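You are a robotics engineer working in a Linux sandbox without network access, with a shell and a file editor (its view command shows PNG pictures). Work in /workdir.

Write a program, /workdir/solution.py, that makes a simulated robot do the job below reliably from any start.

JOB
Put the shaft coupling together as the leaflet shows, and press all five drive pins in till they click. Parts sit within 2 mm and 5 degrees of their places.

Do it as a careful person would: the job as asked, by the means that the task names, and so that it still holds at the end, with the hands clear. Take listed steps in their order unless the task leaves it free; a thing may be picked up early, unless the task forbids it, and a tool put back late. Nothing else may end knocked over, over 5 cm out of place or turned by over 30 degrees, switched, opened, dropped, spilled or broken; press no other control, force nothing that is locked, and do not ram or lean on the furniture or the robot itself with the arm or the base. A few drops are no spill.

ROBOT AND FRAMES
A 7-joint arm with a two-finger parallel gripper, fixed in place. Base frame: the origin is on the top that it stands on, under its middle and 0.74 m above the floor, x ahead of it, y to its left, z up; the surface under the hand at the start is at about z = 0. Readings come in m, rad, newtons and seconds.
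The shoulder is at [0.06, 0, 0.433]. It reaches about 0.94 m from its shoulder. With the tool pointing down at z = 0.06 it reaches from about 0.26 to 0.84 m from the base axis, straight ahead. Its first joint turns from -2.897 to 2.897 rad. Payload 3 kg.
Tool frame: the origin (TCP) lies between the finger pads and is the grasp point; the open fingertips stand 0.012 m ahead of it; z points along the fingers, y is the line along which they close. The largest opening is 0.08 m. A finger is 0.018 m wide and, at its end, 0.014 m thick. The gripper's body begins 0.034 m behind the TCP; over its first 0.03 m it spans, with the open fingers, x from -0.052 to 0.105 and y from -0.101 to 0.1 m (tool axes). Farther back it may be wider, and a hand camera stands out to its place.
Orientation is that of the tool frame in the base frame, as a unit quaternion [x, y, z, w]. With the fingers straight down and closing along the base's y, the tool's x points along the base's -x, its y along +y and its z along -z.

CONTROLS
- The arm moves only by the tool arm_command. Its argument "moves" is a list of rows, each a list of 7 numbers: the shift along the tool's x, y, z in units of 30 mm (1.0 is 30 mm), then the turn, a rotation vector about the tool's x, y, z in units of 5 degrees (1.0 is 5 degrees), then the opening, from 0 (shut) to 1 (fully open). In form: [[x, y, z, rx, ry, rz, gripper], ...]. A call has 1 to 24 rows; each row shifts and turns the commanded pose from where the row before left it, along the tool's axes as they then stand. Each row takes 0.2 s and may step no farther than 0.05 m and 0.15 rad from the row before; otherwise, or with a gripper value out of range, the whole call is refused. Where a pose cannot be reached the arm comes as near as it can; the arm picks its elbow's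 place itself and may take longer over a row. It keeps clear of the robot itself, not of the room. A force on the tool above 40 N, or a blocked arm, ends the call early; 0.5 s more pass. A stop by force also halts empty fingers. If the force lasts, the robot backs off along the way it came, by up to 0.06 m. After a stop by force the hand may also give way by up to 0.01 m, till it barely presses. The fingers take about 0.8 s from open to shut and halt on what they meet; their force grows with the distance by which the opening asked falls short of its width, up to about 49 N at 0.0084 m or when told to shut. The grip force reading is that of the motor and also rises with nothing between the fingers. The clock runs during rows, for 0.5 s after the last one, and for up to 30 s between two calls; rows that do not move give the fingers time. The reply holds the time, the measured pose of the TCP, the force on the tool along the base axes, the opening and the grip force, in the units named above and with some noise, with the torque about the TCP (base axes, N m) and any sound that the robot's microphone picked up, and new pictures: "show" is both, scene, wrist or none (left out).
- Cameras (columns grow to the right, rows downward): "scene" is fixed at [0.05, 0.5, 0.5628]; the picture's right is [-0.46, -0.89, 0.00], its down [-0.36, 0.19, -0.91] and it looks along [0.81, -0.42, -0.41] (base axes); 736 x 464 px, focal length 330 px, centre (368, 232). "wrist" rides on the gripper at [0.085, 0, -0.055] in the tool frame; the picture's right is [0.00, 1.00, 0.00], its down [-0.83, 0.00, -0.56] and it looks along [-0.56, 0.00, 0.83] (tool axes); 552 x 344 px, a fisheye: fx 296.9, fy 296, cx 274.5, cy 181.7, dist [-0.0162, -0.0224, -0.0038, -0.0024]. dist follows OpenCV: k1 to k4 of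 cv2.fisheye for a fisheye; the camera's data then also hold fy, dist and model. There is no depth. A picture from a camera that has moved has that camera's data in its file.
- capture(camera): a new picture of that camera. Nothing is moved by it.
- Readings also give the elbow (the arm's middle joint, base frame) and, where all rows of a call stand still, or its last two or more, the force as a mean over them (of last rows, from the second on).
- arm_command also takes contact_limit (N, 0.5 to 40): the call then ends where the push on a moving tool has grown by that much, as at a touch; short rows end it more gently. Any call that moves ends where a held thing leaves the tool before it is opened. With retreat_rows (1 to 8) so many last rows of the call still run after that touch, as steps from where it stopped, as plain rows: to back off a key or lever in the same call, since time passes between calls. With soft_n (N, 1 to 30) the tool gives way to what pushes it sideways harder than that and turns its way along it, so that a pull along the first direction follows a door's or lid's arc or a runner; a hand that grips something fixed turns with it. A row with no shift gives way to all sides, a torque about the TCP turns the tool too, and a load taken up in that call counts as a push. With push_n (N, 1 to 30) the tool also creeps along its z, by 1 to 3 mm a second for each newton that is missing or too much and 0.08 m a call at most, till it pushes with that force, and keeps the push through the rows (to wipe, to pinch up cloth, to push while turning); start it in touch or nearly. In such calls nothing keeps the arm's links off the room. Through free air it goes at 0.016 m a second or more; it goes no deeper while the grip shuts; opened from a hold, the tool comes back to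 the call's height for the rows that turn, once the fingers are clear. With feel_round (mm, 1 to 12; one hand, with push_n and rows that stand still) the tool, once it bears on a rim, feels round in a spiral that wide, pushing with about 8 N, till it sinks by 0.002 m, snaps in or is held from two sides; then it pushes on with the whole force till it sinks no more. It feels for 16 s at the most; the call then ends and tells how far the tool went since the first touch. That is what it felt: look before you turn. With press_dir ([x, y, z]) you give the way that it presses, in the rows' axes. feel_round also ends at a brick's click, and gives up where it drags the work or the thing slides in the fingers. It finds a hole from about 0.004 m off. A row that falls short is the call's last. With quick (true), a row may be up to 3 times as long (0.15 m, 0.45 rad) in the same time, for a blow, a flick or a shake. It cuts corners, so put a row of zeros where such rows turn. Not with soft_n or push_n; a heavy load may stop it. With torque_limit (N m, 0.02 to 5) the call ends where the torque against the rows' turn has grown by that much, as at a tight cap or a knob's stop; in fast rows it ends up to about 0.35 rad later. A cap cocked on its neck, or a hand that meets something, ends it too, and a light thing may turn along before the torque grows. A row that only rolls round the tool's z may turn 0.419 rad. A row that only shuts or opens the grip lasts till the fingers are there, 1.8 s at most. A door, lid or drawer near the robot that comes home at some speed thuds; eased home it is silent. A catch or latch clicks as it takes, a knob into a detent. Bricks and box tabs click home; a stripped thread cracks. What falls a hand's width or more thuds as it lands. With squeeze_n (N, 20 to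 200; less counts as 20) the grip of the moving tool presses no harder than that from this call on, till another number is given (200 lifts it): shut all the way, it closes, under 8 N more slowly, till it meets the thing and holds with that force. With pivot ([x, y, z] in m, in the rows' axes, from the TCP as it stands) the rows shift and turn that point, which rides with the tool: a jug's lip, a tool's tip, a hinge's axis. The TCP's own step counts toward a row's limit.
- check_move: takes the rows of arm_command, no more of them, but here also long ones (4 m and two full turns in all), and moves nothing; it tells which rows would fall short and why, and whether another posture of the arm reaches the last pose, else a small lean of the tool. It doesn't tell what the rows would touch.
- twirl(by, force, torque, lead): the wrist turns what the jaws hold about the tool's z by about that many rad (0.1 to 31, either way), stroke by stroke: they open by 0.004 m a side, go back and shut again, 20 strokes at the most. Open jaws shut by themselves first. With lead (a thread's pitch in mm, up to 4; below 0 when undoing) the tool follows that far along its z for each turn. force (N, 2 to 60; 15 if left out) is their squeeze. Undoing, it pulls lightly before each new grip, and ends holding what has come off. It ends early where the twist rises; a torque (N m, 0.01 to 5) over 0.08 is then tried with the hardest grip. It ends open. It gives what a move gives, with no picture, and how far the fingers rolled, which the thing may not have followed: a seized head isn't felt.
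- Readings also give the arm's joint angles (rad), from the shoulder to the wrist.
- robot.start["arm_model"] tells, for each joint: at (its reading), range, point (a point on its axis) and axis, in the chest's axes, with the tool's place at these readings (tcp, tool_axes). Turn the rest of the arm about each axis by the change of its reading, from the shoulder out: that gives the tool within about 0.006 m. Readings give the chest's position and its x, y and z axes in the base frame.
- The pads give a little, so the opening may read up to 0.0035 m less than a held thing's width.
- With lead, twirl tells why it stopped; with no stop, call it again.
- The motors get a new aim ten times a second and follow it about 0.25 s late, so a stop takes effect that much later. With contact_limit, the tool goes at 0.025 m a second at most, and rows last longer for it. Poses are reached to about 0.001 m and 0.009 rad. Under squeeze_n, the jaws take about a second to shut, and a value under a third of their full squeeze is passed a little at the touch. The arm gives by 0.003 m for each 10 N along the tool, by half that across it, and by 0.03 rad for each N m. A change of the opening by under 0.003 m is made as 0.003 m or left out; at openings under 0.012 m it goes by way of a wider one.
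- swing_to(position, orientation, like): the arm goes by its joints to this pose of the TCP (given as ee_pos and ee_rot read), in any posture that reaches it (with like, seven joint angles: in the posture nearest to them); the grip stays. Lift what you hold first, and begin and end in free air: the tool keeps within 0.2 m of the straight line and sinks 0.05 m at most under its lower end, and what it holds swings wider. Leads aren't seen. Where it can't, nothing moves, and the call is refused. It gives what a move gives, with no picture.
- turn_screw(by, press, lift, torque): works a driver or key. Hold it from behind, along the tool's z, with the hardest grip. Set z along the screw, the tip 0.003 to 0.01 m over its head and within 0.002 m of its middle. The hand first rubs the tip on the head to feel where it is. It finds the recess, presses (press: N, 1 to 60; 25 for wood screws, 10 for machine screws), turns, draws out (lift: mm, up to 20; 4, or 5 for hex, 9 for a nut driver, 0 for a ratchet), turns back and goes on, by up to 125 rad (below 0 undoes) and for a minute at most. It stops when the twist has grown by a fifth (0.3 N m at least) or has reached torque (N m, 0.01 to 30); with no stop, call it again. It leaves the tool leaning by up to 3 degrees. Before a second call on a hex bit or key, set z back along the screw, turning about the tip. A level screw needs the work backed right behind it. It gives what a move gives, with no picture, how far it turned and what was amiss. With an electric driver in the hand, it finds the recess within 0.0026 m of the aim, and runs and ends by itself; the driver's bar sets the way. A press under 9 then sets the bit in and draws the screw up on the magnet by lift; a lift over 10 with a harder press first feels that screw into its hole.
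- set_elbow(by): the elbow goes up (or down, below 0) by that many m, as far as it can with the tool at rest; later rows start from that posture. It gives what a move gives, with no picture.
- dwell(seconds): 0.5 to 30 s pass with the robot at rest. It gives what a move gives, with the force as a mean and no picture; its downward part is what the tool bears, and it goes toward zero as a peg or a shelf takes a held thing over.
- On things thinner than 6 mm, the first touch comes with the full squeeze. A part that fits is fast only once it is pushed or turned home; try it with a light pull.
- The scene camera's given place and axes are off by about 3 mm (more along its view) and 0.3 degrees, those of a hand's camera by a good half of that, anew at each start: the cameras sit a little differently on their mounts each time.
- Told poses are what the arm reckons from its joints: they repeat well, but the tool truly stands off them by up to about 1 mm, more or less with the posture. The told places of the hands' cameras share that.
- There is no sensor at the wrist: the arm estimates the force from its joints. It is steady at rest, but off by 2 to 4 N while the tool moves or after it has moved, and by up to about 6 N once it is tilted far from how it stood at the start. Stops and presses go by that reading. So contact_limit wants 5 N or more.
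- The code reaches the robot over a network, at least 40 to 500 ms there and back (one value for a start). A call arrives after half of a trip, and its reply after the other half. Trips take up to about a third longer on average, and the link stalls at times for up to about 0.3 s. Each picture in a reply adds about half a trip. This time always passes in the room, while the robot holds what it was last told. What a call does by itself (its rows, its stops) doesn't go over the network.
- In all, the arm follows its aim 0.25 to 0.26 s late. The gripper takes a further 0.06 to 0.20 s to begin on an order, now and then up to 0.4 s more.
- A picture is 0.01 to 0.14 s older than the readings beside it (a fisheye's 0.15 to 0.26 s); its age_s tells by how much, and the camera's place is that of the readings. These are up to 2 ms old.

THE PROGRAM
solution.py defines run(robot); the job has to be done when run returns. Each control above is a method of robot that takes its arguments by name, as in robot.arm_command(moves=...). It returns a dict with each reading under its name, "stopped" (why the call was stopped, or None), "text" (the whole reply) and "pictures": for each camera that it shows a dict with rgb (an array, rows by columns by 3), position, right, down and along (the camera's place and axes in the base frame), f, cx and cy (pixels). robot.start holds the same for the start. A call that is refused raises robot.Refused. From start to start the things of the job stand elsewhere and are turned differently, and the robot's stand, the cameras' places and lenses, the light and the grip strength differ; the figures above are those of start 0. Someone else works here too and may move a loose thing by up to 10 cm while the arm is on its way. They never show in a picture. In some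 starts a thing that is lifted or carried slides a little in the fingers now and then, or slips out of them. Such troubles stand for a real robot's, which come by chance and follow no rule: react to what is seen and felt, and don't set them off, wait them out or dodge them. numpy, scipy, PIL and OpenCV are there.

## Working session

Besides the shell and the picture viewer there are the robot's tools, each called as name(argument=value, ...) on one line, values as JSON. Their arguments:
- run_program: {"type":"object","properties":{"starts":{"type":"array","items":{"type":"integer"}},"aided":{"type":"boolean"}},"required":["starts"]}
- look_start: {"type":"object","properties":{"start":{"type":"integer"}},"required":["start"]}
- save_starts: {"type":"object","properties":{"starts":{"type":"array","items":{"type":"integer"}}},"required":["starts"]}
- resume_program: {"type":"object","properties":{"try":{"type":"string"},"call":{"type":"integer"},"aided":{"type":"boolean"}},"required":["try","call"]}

Start 0 reads:
time: 0.0
ee_pos: [0.4587, -0.04, 0.3121]
ee_rot: [-0.001, 1.0, 0.0, 0.0]
ft_force: [0.0, 0.0, 0.0]
ft_torque: [0.0, 0.0, 0.0]
opening: 0.08
gripper_force: 0.2
joint angles: [-0.026, -0.248, -0.077, 2.69, -0.03, 0.7, -0.079]
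elbow: [0.0618, -0.0061, 0.7599]
chest position: [-0.0001, -0.0, 0.4329]
chest axes: [[1.0, 0.0004, 0.0], [-0.0004, 1.0, 0.0], [0.0, 0.0, 1.0]]
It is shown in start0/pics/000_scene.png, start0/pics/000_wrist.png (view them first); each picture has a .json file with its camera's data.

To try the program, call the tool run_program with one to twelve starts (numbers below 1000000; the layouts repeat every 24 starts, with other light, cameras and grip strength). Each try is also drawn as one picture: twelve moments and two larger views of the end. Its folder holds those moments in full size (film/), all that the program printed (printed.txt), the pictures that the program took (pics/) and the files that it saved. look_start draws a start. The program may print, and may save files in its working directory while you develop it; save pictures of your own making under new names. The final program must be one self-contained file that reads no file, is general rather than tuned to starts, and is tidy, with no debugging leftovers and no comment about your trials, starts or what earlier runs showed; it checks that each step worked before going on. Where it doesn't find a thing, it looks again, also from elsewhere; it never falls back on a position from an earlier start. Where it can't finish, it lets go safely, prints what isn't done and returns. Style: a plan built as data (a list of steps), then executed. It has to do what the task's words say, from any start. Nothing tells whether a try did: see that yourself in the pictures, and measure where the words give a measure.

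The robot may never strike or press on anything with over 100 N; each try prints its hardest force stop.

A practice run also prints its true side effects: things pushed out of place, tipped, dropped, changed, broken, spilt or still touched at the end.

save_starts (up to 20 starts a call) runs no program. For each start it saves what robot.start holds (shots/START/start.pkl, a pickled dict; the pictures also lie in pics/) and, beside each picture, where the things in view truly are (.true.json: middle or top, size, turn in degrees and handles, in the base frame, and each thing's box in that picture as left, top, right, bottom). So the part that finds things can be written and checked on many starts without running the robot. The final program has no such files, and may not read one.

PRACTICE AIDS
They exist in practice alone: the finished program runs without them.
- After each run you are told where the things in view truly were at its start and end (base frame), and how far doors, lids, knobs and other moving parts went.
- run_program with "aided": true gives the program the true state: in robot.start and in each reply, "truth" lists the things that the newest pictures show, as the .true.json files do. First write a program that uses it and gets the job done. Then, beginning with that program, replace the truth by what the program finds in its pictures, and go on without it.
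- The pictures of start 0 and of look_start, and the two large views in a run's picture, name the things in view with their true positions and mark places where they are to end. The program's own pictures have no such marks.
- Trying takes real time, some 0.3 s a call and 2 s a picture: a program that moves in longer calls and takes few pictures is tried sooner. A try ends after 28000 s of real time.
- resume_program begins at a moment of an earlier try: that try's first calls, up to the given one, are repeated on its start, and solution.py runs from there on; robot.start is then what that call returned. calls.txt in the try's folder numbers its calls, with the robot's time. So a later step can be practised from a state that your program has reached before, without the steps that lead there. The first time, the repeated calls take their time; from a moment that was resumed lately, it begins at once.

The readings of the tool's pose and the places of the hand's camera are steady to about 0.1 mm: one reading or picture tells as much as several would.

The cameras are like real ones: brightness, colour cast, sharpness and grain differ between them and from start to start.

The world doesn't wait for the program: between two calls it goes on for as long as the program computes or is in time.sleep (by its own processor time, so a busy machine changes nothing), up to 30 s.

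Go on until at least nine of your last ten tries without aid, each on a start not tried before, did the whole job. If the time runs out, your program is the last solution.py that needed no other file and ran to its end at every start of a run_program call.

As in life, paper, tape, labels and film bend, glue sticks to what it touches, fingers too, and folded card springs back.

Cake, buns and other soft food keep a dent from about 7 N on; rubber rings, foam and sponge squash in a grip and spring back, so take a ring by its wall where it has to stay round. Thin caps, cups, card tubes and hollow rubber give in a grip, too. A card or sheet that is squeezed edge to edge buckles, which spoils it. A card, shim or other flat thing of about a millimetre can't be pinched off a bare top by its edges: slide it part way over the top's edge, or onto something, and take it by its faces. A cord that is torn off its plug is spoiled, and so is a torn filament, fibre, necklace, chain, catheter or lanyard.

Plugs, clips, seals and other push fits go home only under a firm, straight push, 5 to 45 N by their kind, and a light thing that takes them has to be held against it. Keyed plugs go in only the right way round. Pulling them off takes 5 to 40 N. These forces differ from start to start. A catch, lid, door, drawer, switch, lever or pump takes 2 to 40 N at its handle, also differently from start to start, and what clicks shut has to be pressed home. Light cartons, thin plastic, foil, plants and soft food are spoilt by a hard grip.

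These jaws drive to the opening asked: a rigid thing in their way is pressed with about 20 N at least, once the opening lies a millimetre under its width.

```bash
cd /workdir; ls -laR . | head -50; cat start0/pics/*.json
```

```text
.:
total 16
drwxr-xr-x  4 agent agent 4096 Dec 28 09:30 .
drwxr-xr-x 22 root  root  4096 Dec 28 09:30 ..
drwxr-xr-x  2 agent agent 4096 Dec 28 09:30 pics
drwxr-xr-x  3 agent agent 4096 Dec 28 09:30 start0

./pics:
total 8
drwxr-xr-x 2 agent agent 4096 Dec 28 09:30 .
drwxr-xr-x 4 agent agent 4096 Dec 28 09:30 ..

./start0:
total 12
drwxr-xr-x 3 agent agent 4096 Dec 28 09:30 .
drwxr-xr-x 4 agent agent 4096 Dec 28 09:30 ..
drwxr-xr-x 2 agent agent 4096 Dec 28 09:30 pics

./start0/pics:
total 804
drwxr-xr-x 2 agent agent   4096 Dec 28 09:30 .
drwxr-xr-x 3 agent agent   4096 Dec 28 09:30 ..
-rw-r--r-- 1 agent agent    192 Jan  1  1970 000_scene.json
-rw-r--r-- 1 agent agent 514660 Jan  1  1970 000_scene.png
-rw-r--r-- 1 agent agent    272 Jan  1  1970 000_wrist.json
-rw-r--r-- 1 agent agent 286854 Jan  1  1970 000_wrist.png
{"position": [0.05, 0.5, 0.5628], "right": [-0.4641, -0.8858, 0.0], "down": [-0.3646, 0.191, -0.9114], "along": [0.8073, -0.423, -0.4116], "f": 329.5, "cx": 368.0, "cy": 232.0, "age_s": 0.095}{"position": [0.3736, -0.0396, 0.3667], "right": [-0.0016, 1.0, 0.0004], "down": [0.827, 0.0011, 0.5622], "along": [0.5622, 0.0012, -0.827], "f": 296.9, "cx": 274.5, "cy": 181.7, "fy": 296.0, "dist": [-0.0162, -0.0224, -0.0038, -0.0024], "model": "fisheye", "age_s": 0.17}
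```

View /workdir/start0/pics/000_scene.png

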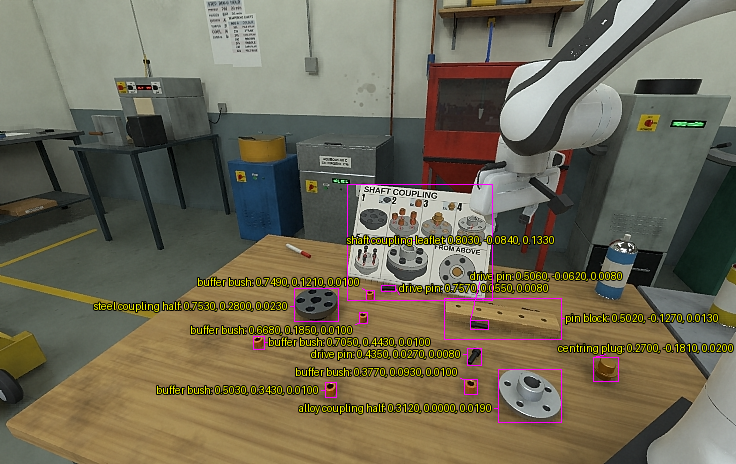

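View /workdir/start0/pics/000_wrist.png

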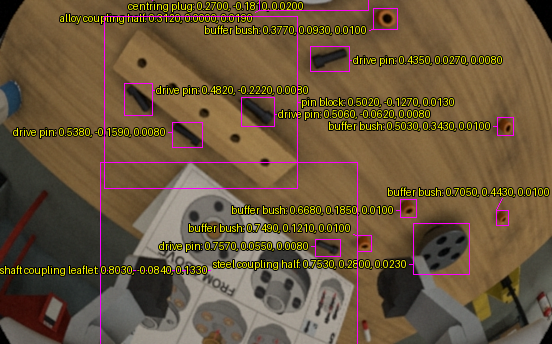

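save_starts(starts=[0,1,2,3,4,5,6,7,8,9,10,11])

```text
shots/0: start.pkl, pics/000_scene.true.json, pics/000_wrist.true.json
shots/1: start.pkl, pics/000_scene.true.json, pics/000_wrist.true.json
shots/2: start.pkl, pics/000_scene.true.json, pics/000_wrist.true.json
shots/3: start.pkl, pics/000_scene.true.json, pics/000_wrist.true.json
shots/4: start.pkl, pics/000_scene.true.json, pics/000_wrist.true.json
shots/5: start.pkl, pics/000_scene.true.json, pics/000_wrist.true.json
shots/6: start.pkl, pics/000_scene.true.json, pics/000_wrist.true.json
shots/7: start.pkl, pics/000_scene.true.json, pics/000_wrist.true.json
shots/8: start.pkl, pics/000_scene.true.json, pics/000_wrist.true.json
shots/9: start.pkl, pics/000_scene.true.json, pics/000_wrist.true.json
shots/10: start.pkl, pics/000_scene.true.json, pics/000_wrist.true.json
shots/11: start.pkl, pics/000_scene.true.json, pics/000_wrist.true.json
```

```bash
cd /workdir; ls -R shots | head -30; cat shots/0/pics/*.true.json; nproc; free -g; python -V; pip list 2>/dev/null
```

```text
shots:
0
1
10
11
2
3
4
5
6
7
8
9

shots/0:
pics
start.pkl

shots/0/pics:
000_scene.json
000_scene.png
000_scene.true.json
000_wrist.json
000_wrist.png
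000_wrist.true.json

shots/1:
pics
start.pkl

{"time_s": 0.0, "things": [{"name": "steel coupling half", "centre": [0.753, 0.28, 0.023], "size": [0.112, 0.112, 0.046], "yaw": 139.0, "tilt": 0, "foot_top_z": [0.0, 0.046], "box": [294, 288, 338, 321]}, {"name": "centring plug", "centre": [0.27, -0.181, 0.02], "size": [0.042, 0.042, 0.04], "yaw": 89.0, "tilt": 0, "foot_top_z": [0.0, 0.04], "box": [593, 357, 618, 381]}, {"name": "alloy coupling half", "centre": [0.312, 0.0, 0.019], "size": [0.112, 0.112, 0.038], "yaw": -111.0, "tilt": 0, "foot_top_z": [0.0, 0.038], "box": [498, 369, 561, 422]}, {"name": "buffer bush", "centre": [0.377, 0.093, 0.01], "size": [0.022, 0.022, 0.02], "yaw": -165.0, "tilt": 0, "foot_top_z": [0.0, 0.02], "box": [464, 379, 477, 394]}, {"name": "buffer bush", "centre": [0.705, 0.443, 0.01], "size": [0.022, 0.022, 0.02], "yaw": 36.0, "tilt": 0, "foot_top_z": [0.0, 0.02], "box": [253, 336, 264, 349]}, {"name": "buffer bush", "centre": [0.503, 0.343, 0.01], "size": [0.022, 0.022, 0.02], "yaw": -159.0, "tilt": 0, "foot_top_z": [0.0, 0.02], "box": [325, 382, 336, 397]}, {"name": "buffer bush", "centre": [0.749, 0.121, 0.01], "size": [0.022, 0.022, 0.02], "yaw": 23.0, "tilt": 0, "foot_top_z": [0.0, 0.02], "box": [366, 290, 374, 300]}, {"name": "buffer bush", "centre": [0.668, 0.185, 0.01], "size": [0.022, 0.022, 0.02], "yaw": 114.0, "tilt": 0, "foot_top_z": [0.0, 0.02], "box": [359, 312, 367, 323]}, {"name": "drive pin", "centre": [0.757, 0.055, 0.008], "size": [0.018, 0.018, 0.043], "yaw": -41.0, "tilt": 84, "foot_top_z": [-0.006, 0.022], "box": [381, 285, 395, 291]}, {"name": "drive pin", "centre": [0.435, 0.027, 0.008], "size": [0.018, 0.018, 0.043], "yaw": 176.0, "tilt": 85, "foot_top_z": [-0.005, 0.02], "box": [467, 348, 481, 365]}, {"name": "drive pin",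 "centre": [0.538, -0.159, 0.008], "size": [0.018, 0.018, 0.043], "yaw": -60.0, "tilt": 85, "foot_top_z": [-0.005, 0.02]}, {"name": "drive pin", "centre": [0.506, -0.062, 0.008], "size": [0.018, 0.018, 0.043], "yaw": -65.0, "tilt": 85, "foot_top_z": [-0.005, 0.02], "box": [470, 320, 488, 329]}, {"name": "drive pin", "centre": [0.482, -0.222, 0.008], "size": [0.018, 0.018, 0.043], "yaw": 24.0, "tilt": 84, "foot_top_z": [-0.003, 0.019]}, {"name": "pin block", "centre": [0.502, -0.127, 0.013], "size": [0.272, 0.064, 0.026], "yaw": -134.0, "tilt": 0, "foot_top_z": [0.0, 0.026], "box": [444, 298, 561, 339]}, {"name": "shaft coupling leaflet", "centre": [0.803, -0.084, 0.133], "size": [0.42, 0.193, 0.265], "yaw": -136.0, "tilt": 0, "foot_top_z": [0.0, 0.265], "box": [347, 184, 492, 300]}]}{"time_s": 0.0, "things": [{"name": "steel coupling half", "centre": [0.753, 0.28, 0.023], "size": [0.112, 0.112, 0.046], "yaw": 139.0, "tilt": 0, "foot_top_z": [0.0, 0.046], "box": [413, 223, 469, 274]}, {"name": "centring plug", "centre": [0.27, -0.181, 0.02], "size": [0.042, 0.042, 0.04], "yaw": 89.0, "tilt": 0, "foot_top_z": [0.0, 0.04], "box": [128, -77, 177, -37]}, {"name": "alloy coupling half", "centre": [0.312, 0.0, 0.019], "size": [0.112, 0.112, 0.038], "yaw": -111.0, "tilt": 0, "foot_top_z": [0.0, 0.038], "box": [259, -80, 368, 10]}, {"name": "buffer bush", "centre": [0.377, 0.093, 0.01], "size": [0.022, 0.022, 0.02], "yaw": -165.0, "tilt": 0, "foot_top_z": [0.0, 0.02], "box": [373, 8, 397, 29]}, {"name": "buffer bush", "centre": [0.705, 0.443, 0.01], "size": [0.022, 0.022, 0.02], "yaw": 36.0, "tilt": 0, "foot_top_z": [0.0, 0.02], "box": [496, 210, 508, 225]}, {"name": "buffer bush", "centre": [0.503, 0.343, 0.01], "size": [0.022, 0.022, 0.02], "yaw": -159.0, "tilt": 0, "foot_top_z":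 [0.0, 0.02], "box": [497, 117, 513, 135]}, {"name": "buffer bush", "centre": [0.749, 0.121, 0.01], "size": [0.022, 0.022, 0.02], "yaw": 23.0, "tilt": 0, "foot_top_z": [0.0, 0.02], "box": [357, 235, 371, 251]}, {"name": "buffer bush", "centre": [0.668, 0.185, 0.01], "size": [0.022, 0.022, 0.02], "yaw": 114.0, "tilt": 0, "foot_top_z": [0.0, 0.02], "box": [400, 199, 416, 217]}, {"name": "drive pin", "centre": [0.757, 0.055, 0.008], "size": [0.018, 0.018, 0.043], "yaw": -41.0, "tilt": 84, "foot_top_z": [-0.006, 0.022], "box": [315, 239, 340, 256]}, {"name": "drive pin", "centre": [0.435, 0.027, 0.008], "size": [0.018, 0.018, 0.043], "yaw": 176.0, "tilt": 85, "foot_top_z": [-0.005, 0.02], "box": [310, 46, 349, 71]}, {"name": "drive pin", "centre": [0.538, -0.159, 0.008], "size": [0.018, 0.018, 0.043], "yaw": -60.0, "tilt": 85, "foot_top_z": [-0.005, 0.02], "box": [172, 122, 202, 147]}, {"name": "drive pin", "centre": [0.506, -0.062, 0.008], "size": [0.018, 0.018, 0.043], "yaw": -65.0, "tilt": 85, "foot_top_z": [-0.005, 0.02], "box": [241, 97, 274, 126]}, {"name": "drive pin", "centre": [0.482, -0.222, 0.008], "size": [0.018, 0.018, 0.043], "yaw": 24.0, "tilt": 84, "foot_top_z": [-0.003, 0.019], "box": [124, 83, 152, 115]}, {"name": "pin block", "centre": [0.502, -0.127, 0.013], "size": [0.272, 0.064, 0.026], "yaw": -134.0, "tilt": 0, "foot_top_z": [0.0, 0.026], "box": [104, 16, 297, 188]}, {"name": "shaft coupling leaflet", "centre": [0.803, -0.084, 0.133], "size": [0.42, 0.193, 0.265], "yaw": -136.0, "tilt": 0, "foot_top_z": [0.0, 0.265], "box": [100, 162, 357, 379]}]}2
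               total        used        free      shared  buff/cache   available
Mem:               3           0           3           0           0           3
Swap:              0           0           0
Python 3.13.15
```

save_starts(starts=[12,13,14,15,16,17,18,19,20,21,22,23])

```text
shots/12: start.pkl, pics/000_scene.true.json, pics/000_wrist.true.json
shots/13: start.pkl, pics/000_scene.true.json, pics/000_wrist.true.json
shots/14: start.pkl, pics/000_scene.true.json, pics/000_wrist.true.json
shots/15: start.pkl, pics/000_scene.true.json, pics/000_wrist.true.json
shots/16: start.pkl, pics/000_scene.true.json, pics/000_wrist.true.json
shots/17: start.pkl, pics/000_scene.true.json, pics/000_wrist.true.json
shots/18: start.pkl, pics/000_scene.true.json, pics/000_wrist.true.json
shots/19: start.pkl, pics/000_scene.true.json, pics/000_wrist.true.json
shots/20: start.pkl, pics/000_scene.true.json, pics/000_wrist.true.json
shots/21: start.pkl, pics/000_scene.true.json, pics/000_wrist.true.json
shots/22: start.pkl, pics/000_scene.true.json, pics/000_wrist.true.json
shots/23: start.pkl, pics/000_scene.true.json, pics/000_wrist.true.json
```

```bash
cd /workdir; python -c "
import pickle, numpy, scipy, cv2, PIL
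print(numpy.__version__, scipy.__version__, cv2.__version__, PIL.__version__)
s=pickle.load(open('shots/0/start.pkl','rb'))
for k,v in s.items():
    if k=='pictures':
        for c,p in v.items(): print(c,{a:(b if a!='rgb' else b.shape) for a,b in p.items()})
    else: print(k,v)
from PIL import Image
im=Image.open('shots/0/pics/000_scene.png').crop((330,170,510,310)).resize((1260,980),Image.LANCZOS); im.save('pics/a.png')
"
```

```text
2.3.5 1.16.1 4.12.0 12.3.0
stopped None
text time: 0.0
ee_pos: [0.4587, -0.04, 0.3121]
ee_rot: [-0.001, 1.0, 0.0, 0.0]
ft_force: [0.0, 0.0, 0.0]
ft_torque: [0.0, 0.0, 0.0]
opening: 0.08
gripper_force: 0.2
joint angles: [-0.026, -0.248, -0.077, 2.69, -0.03, 0.7, -0.079]
elbow: [0.0618, -0.0061, 0.7599]
chest position: [-0.0001, -0.0, 0.4329]
chest axes: [[1.0, 0.0004, 0.0], [-0.0004, 1.0, 0.0], [0.0, 0.0, 1.0]]
time 0.0
ee_pos [0.4587, -0.04, 0.3121]
ee_rot [-0.001, 1.0, 0.0, 0.0]
ft_force [0.0, 0.0, 0.0]
ft_torque [0.0, 0.0, 0.0]
opening 0.08
gripper_force 0.2
joint angles [-0.026, -0.248, -0.077, 2.69, -0.03, 0.7, -0.079]
elbow [0.0618, -0.0061, 0.7599]
chest position [-0.0001, -0.0, 0.4329]
chest axes [[1.0, 0.0004, 0.0], [-0.0004, 1.0, 0.0], [0.0, 0.0, 1.0]]
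scene {'position': array([0.05  , 0.5   , 0.5628]), 'right': array([-0.4641, -0.8858,  0.    ]), 'down': array([-0.3646,  0.191 , -0.9114]), 'along': array([ 0.8073, -0.423 , -0.4116]), 'f': 329.5, 'cx': 368.0, 'cy': 232.0, 'age_s': 0.095, 'rgb': (464, 736, 3)}
wrist {'position': array([ 0.3736, -0.0396,  0.3667]), 'right': array([-1.6e-03,  1.0e+00,  4.0e-04]), 'down': array([0.827 , 0.0011, 0.5622]), 'along': array([ 0.5622,  0.0012, -0.827 ]), 'f': 296.9, 'cx': 274.5, 'cy': 181.7, 'fy': 296.0, 'dist': array([-0.0162, -0.0224, -0.0038, -0.0024]), 'model': 'fisheye', 'age_s': 0.17, 'rgb': (344, 552, 3)}
arm_model {'at': [-0.0267, -0.24853, -0.07627, 2.6892, -0.02932, 0.70023, -0.07889], 'range': [[-2.86234, 2.86234], [-1.72788, 1.72788], [-2.86234, 2.86234], [0.10472, 3.03687], [-2.86234, 2.86234], [-0.57596, 3.12414], [-3.64774, 2.07694]], 'point': [[0.06, 0.0, 0.0], [0.06, 0.0, 0.0], [-0.0177, 0.0021, 0.3063], [0.0619, -0.0063, 0.3266], [0.3712, -0.033, 0.0861], [0.3712, -0.033, 0.0861], [0.459, -0.0399, -0.0209]], 'axis': [[0.0, 0.0, 1.0], [0.0267, 0.9996, 0.0], [-0.2458, 0.0066, 0.9693], [0.1004, 0.9948, 0.0187], [0.6425, -0.0505, -0.7646], [0.0781, 0.9969, -0.0001], [0.0, -0.0001, -1.0]], 'slides': [False, False, False, False, False, False, False], 'tcp': [0.459, -0.04, -0.1209], 'tool_axes': [[-1.0, -0.0007, 0.0], [-0.0007, 1.0, -0.0001], [0.0, -0.0001, -1.0]]}
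```

View /workdir/pics/a.png

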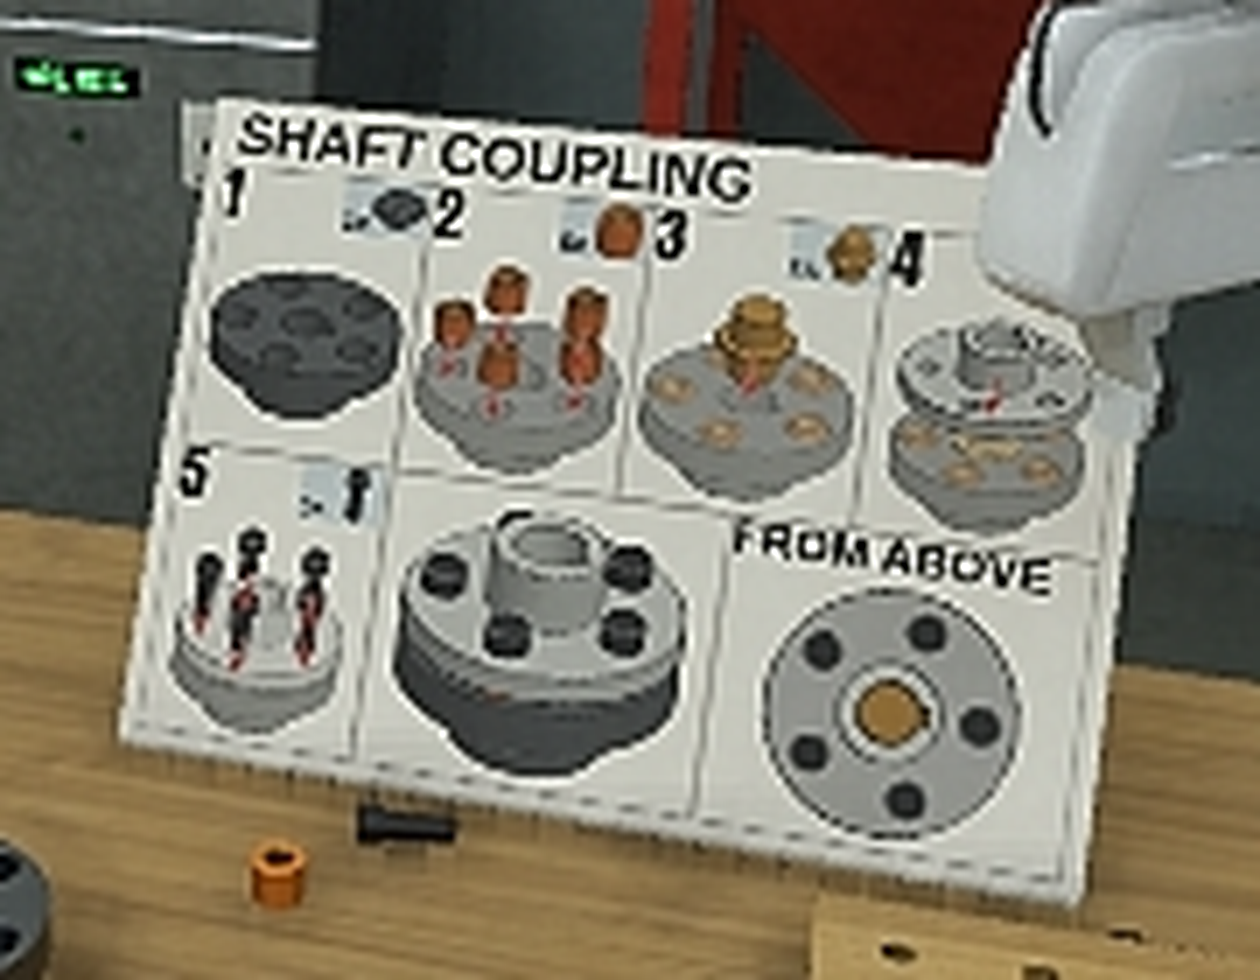

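```bash
cd /workdir; python -c "
from PIL import Image
for k in range(4):
    W=Image.new('RGB',(736*2,464*3))
    for i in range(6):
        W.paste(Image.open(f'shots/{k*6+i}/pics/000_scene.png'),((i%2)*736,(i//2)*464))
    W.save(f'pics/sc{k}.png')
import json
for s in range(24):
    d={}
    for c in ['scene','wrist']:
        for t in json.load(open(f'shots/{s}/pics/000_{c}.true.json'))['things']:
            d[(t['name'],tuple(t['centre']))]=t
    print('--',s, json.load(open(f'shots/{s}/pics/000_scene.json'))['position'])
    for t in d.values(): print('  ',t['name'],t['centre'],t['size'],t['yaw'],t['tilt'], {k:v for k,v in t.items() if k not in ('name','centre','size','yaw','tilt','box','foot_top_z')})
" > /tmp/all.txt; head -120 /tmp/all.txt
```

```text
-- 0 [0.05, 0.5, 0.5628]
   steel coupling half [0.753, 0.28, 0.023] [0.112, 0.112, 0.046] 139.0 0 {}
   centring plug [0.27, -0.181, 0.02] [0.042, 0.042, 0.04] 89.0 0 {}
   alloy coupling half [0.312, 0.0, 0.019] [0.112, 0.112, 0.038] -111.0 0 {}
   buffer bush [0.377, 0.093, 0.01] [0.022, 0.022, 0.02] -165.0 0 {}
   buffer bush [0.705, 0.443, 0.01] [0.022, 0.022, 0.02] 36.0 0 {}
   buffer bush [0.503, 0.343, 0.01] [0.022, 0.022, 0.02] -159.0 0 {}
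   buffer bush [0.749, 0.121, 0.01] [0.022, 0.022, 0.02] 23.0 0 {}
   buffer bush [0.668, 0.185, 0.01] [0.022, 0.022, 0.02] 114.0 0 {}
   drive pin [0.757, 0.055, 0.008] [0.018, 0.018, 0.043] -41.0 84 {}
   drive pin [0.435, 0.027, 0.008] [0.018, 0.018, 0.043] 176.0 85 {}
   drive pin [0.538, -0.159, 0.008] [0.018, 0.018, 0.043] -60.0 85 {}
   drive pin [0.506, -0.062, 0.008] [0.018, 0.018, 0.043] -65.0 85 {}
   drive pin [0.482, -0.222, 0.008] [0.018, 0.018, 0.043] 24.0 84 {}
   pin block [0.502, -0.127, 0.013] [0.272, 0.064, 0.026] -134.0 0 {}
   shaft coupling leaflet [0.803, -0.084, 0.133] [0.42, 0.193, 0.265] -136.0 0 {}
-- 1 [0.4, -0.5, 0.5628]
   steel coupling half [0.628, 0.286, 0.023] [0.112, 0.112, 0.046] -78.0 0 {}
   centring plug [0.364, -0.087, 0.02] [0.042, 0.042, 0.04] 69.0 0 {}
   alloy coupling half [0.193, -0.052, 0.019] [0.112, 0.112, 0.038] 45.0 0 {}
   buffer bush [0.688, 0.176, 0.01] [0.022, 0.022, 0.02] -50.0 0 {}
   buffer bush [0.561, -0.034, 0.01] [0.022, 0.022, 0.02] -79.0 0 {}
   buffer bush [0.498, 0.059, 0.01] [0.022, 0.022, 0.02] -42.0 0 {}
   buffer bush [0.294, 0.033, 0.01] [0.022, 0.022, 0.02] -100.0 0 {}
   buffer bush [0.437, 0.002, 0.01] [0.022, 0.022, 0.02] -66.0 0 {}
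   drive pin [0.67, 0.033, 0.008] [0.018, 0.018, 0.043] -7.0 85 {}
   drive pin [0.492, -0.221, 0.008] [0.018, 0.018, 0.043] 26.0 85 {}
   drive pin [0.405, -0.277, 0.008] [0.018, 0.018, 0.043] -32.0 85 {}
   drive pin [0.268, -0.004, 0.008] [0.018, 0.018, 0.043] -158.0 84 {}
   drive pin [0.548, -0.091, 0.008] [0.018, 0.018, 0.043] 62.0 85 {}
-- 2 [0.22, -0.5, 0.5628]
   steel coupling half [0.587, 0.093, 0.023] [0.112, 0.112, 0.046] 136.0 0 {}
   centring plug [0.404, -0.007, 0.02] [0.042, 0.042, 0.04] -150.0 0 {}
   alloy coupling half [0.219, -0.06, 0.019] [0.112, 0.112, 0.038] 131.0 0 {}
   buffer bush [0.701, 0.275, 0.01] [0.022, 0.022, 0.02] -171.0 0 {}
   buffer bush [0.491, -0.027, 0.01] [0.022, 0.022, 0.02] -52.0 0 {}
   buffer bush [0.442, 0.383, 0.01] [0.022, 0.022, 0.02] 53.0 0 {}
   buffer bush [0.437, 0.248, 0.01] [0.022, 0.022, 0.02] 75.0 0 {}
   buffer bush [0.493, 0.061, 0.01] [0.022, 0.022, 0.02] -180.0 0 {}
   drive pin [0.706, 0.125, 0.008] [0.018, 0.018, 0.043] 134.0 84 {}
   drive pin [0.422, 0.093, 0.008] [0.018, 0.018, 0.043] 69.0 84 {}
   drive pin [0.385, -0.081, 0.008] [0.018, 0.018, 0.043] 139.0 84 {}
   drive pin [0.381, 0.059, 0.008] [0.018, 0.018, 0.043] 48.0 84 {}
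   drive pin [0.455, -0.278, 0.008] [0.018, 0.018, 0.043] 22.0 85 {}
-- 3 [0.4, 0.5, 0.7228]
   steel coupling half [0.349, 0.47, 0.023] [0.112, 0.112, 0.046] -84.0 0 {}
   centring plug [0.233, 0.547, 0.02] [0.042, 0.042, 0.04] 5.0 0 {}
   alloy coupling half [0.25, 0.154, 0.019] [0.112, 0.112, 0.038] 10.0 0 {}
   buffer bush [0.424, 0.608, 0.01] [0.022, 0.022, 0.02] 114.0 0 {}
   buffer bush [0.488, 0.667, 0.01] [0.022, 0.022, 0.02] -107.0 0 {}
   buffer bush [0.4, 0.748, 0.01] [0.022, 0.022, 0.02] -10.0 0 {}
   buffer bush [0.232, 0.619, 0.01] [0.022, 0.022, 0.02] 138.0 0 {}
   buffer bush [0.228, 0.7, 0.01] [0.022, 0.022, 0.02] 62.0 0 {}
   drive pin [0.461, 0.556, 0.008] [0.018, 0.018, 0.043] 35.0 84 {}
   drive pin [0.497, 0.112, 0.008] [0.018, 0.018, 0.043] -68.0 85 {}
   drive pin [0.313, 0.289, 0.008] [0.018, 0.018, 0.043] 169.0 85 {}
   drive pin [0.478, 0.054, 0.008] [0.018, 0.018, 0.043] 74.0 84 {}
   drive pin [0.304, 0.244, 0.008] [0.018, 0.018, 0.043] -69.0 85 {}
   pin block [0.421, 0.178, 0.013] [0.272, 0.064, 0.026] -84.0 0 {}
-- 4 [-1.8507, 1.6229, 1.4838]
   steel coupling half [0.413, 0.374, 0.023] [0.112, 0.112, 0.046] -176.0 0 {}
   centring plug [0.308, 0.285, 0.02] [0.042, 0.042, 0.04] -137.0 0 {}
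   alloy coupling half [0.213, 0.036, 0.019] [0.112, 0.112, 0.038] -103.0 0 {}
   buffer bush [0.157, 0.51, 0.01] [0.022, 0.022, 0.02] 176.0 0 {}
   buffer bush [0.458, 0.624, 0.01] [0.022, 0.022, 0.02] -133.0 0 {}
   buffer bush [0.235, 0.33, 0.01] [0.022, 0.022, 0.02] -87.0 0 {}
   buffer bush [0.323, 0.525, 0.01] [0.022, 0.022, 0.02] -27.0 0 {}
   buffer bush [0.335, 0.654, 0.01] [0.022, 0.022, 0.02] -167.0 0 {}
   drive pin [0.263, 0.158, 0.008] [0.018, 0.018, 0.043] -39.0 85 {}
   drive pin [0.303, 0.437, 0.008] [0.018, 0.018, 0.043] 24.0 84 {}
   drive pin [0.195, 0.257, 0.008] [0.018, 0.018, 0.043] -114.0 85 {}
   drive pin [0.527, 0.038, 0.008] [0.018, 0.018, 0.043] -14.0 85 {}
   drive pin [0.367, 0.04, 0.008] [0.018, 0.018, 0.043] -103.0 85 {}
-- 5 [0.4, -0.5, 0.5628]
   steel coupling half [0.313, 0.407, 0.023] [0.112, 0.112, 0.046] 146.0 0 {}
   centring plug [0.18, 0.4, 0.02] [0.042, 0.042, 0.04] 142.0 0 {}
   alloy coupling half [0.237, 0.228, 0.019] [0.112, 0.112, 0.038] 9.0 0 {}
   buffer bush [0.265, 0.737, 0.01] [0.022, 0.022, 0.02] 38.0 0 {}
   buffer bush [0.392, 0.542, 0.01] [0.022, 0.022, 0.02] 124.0 0 {}
   buffer bush [0.152, 0.63, 0.01] [0.022, 0.022, 0.02] 162.0 0 {}
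   buffer bush [0.391, 0.59, 0.01] [0.022, 0.022, 0.02] -3.0 0 {}
   buffer bush [0.247, 0.674, 0.01] [0.022, 0.022, 0.02] -34.0 0 {}
   drive pin [0.267, 0.532, 0.008] [0.018, 0.018, 0.043] -134.0 84 {}
   drive pin [0.198, 0.498, 0.008] [0.018, 0.018, 0.043] 121.0 84 {}
   drive pin [0.451, 0.362, 0.008] [0.018, 0.018, 0.043] 131.0 85 {}
   drive pin [0.335, 0.192, 0.008] [0.018, 0.018, 0.043] 36.0 85 {}
   drive pin [0.433, 0.06, 0.008] [0.018, 0.018, 0.043] -118.0 84 {}
-- 6 [-0.3228, 1.7804, 1.3806]
   steel coupling half [0.683, 0.176, 0.023] [0.112, 0.112, 0.046] -77.0 0 {}
   centring plug [0.494, 0.061, 0.02] [0.042, 0.042, 0.04] 67.0 0 {}
   alloy coupling half [0.325, -0.093, 0.019] [0.112, 0.112, 0.038] -133.0 0 {}
   buffer bush [0.457, 0.012, 0.01] [0.022, 0.022, 0.02] -171.0 0 {}
   buffer bush [0.765, 0.291, 0.01] [0.022, 0.022, 0.02] 101.0 0 {}
   buffer bush [0.854, 0.152, 0.01] [0.022, 0.022, 0.02] 74.0 0 {}
   buffer bush [0.571, 0.111, 0.01] [0.022, 0.022, 0.02] -48.0 0 {}
   buffer bush [0.547, 0.276, 0.01] [0.022, 0.022, 0.02] -147.0 0 {}
   drive pin [0.457, 0.082, 0.008] [0.018, 0.018, 0.043] 30.0 85 {}
   drive pin [0.412, 0.052, 0.008] [0.018, 0.018, 0.043] 7.0 85 {}
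   drive pin [0.541, 0.014, 0.008] [0.018, 0.018, 0.043] -107.0 85 {}
   drive pin [0.251, -0.209, 0.008] [0.018, 0.018, 0.043] -146.0 85 {}
   drive pin [0.342, -0.295, 0.008] [0.018, 0.018, 0.043] 116.0 84 {}
   pin block [0.453, -0.155, 0.013] [0.272, 0.064, 0.026] -135.0 0 {}
   shaft coupling leaflet [0.714, -0.152, 0.133] [0.42, 0.193, 0.265] -131.0 0 {}
   rust guard aerosol can [0.403, -0.544, 0.095] [0.062, 0.062, 0.19] -155.0 0 {}
-- 7 [0.05, -0.65, 0.5628]
   steel coupling half [0.468, 0.255, 0.023] [0.112, 0.112, 0.046] 141.0 0 {}
   centring plug [0.536, 0.047, 0.02] [0.042, 0.042, 0.04] 30.0 0 {}
   alloy coupling half [0.269, -0.098, 0.019] [0.112, 0.112, 0.038] -83.0 0 {}
   buffer bush [0.624, 0.162, 0.01] [0.022, 0.022, 0.02] 177.0 0 {}
   buffer bush [0.737, 0.385, 0.01] [0.022, 0.022, 0.02] 54.0 0 {}
   buffer bush [0.702, 0.235, 0.01] [0.022, 0.022, 0.02] 22.0 0 {}
   buffer bush [0.79, 0.237, 0.01] [0.022, 0.022, 0.02] 81.0 0 {}
   buffer bush [0.7, 0.141, 0.01] [0.022, 0.022, 0.02] -85.0 0 {}
   drive pin [0.477, -0.054, 0.008] [0.018, 0.018, 0.043] 33.0 84 {}
   drive pin [0.333, -0.21, 0.008] [0.018, 0.018, 0.043] -144.0 84 {}
   drive pin [0.532, -0.164, 0.008] [0.018, 0.018, 0.043] 67.0 84 {}
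   drive pin [0.386, 0.067, 0.008] [0.018, 0.018, 0.043] -144.0 84 {}
   drive pin [0.476, -0.237, 0.008] [0.018, 0.018, 0.043] -56.0 85 {}
   pin block [0.488, -0.12, 0.013] [0.272, 0.064, 0.026] -135.0 0 {}
   rust guard aerosol can [0.439, -0.509, 0.095] [0.062, 0.062, 0.19] -155.0 0 {}
```

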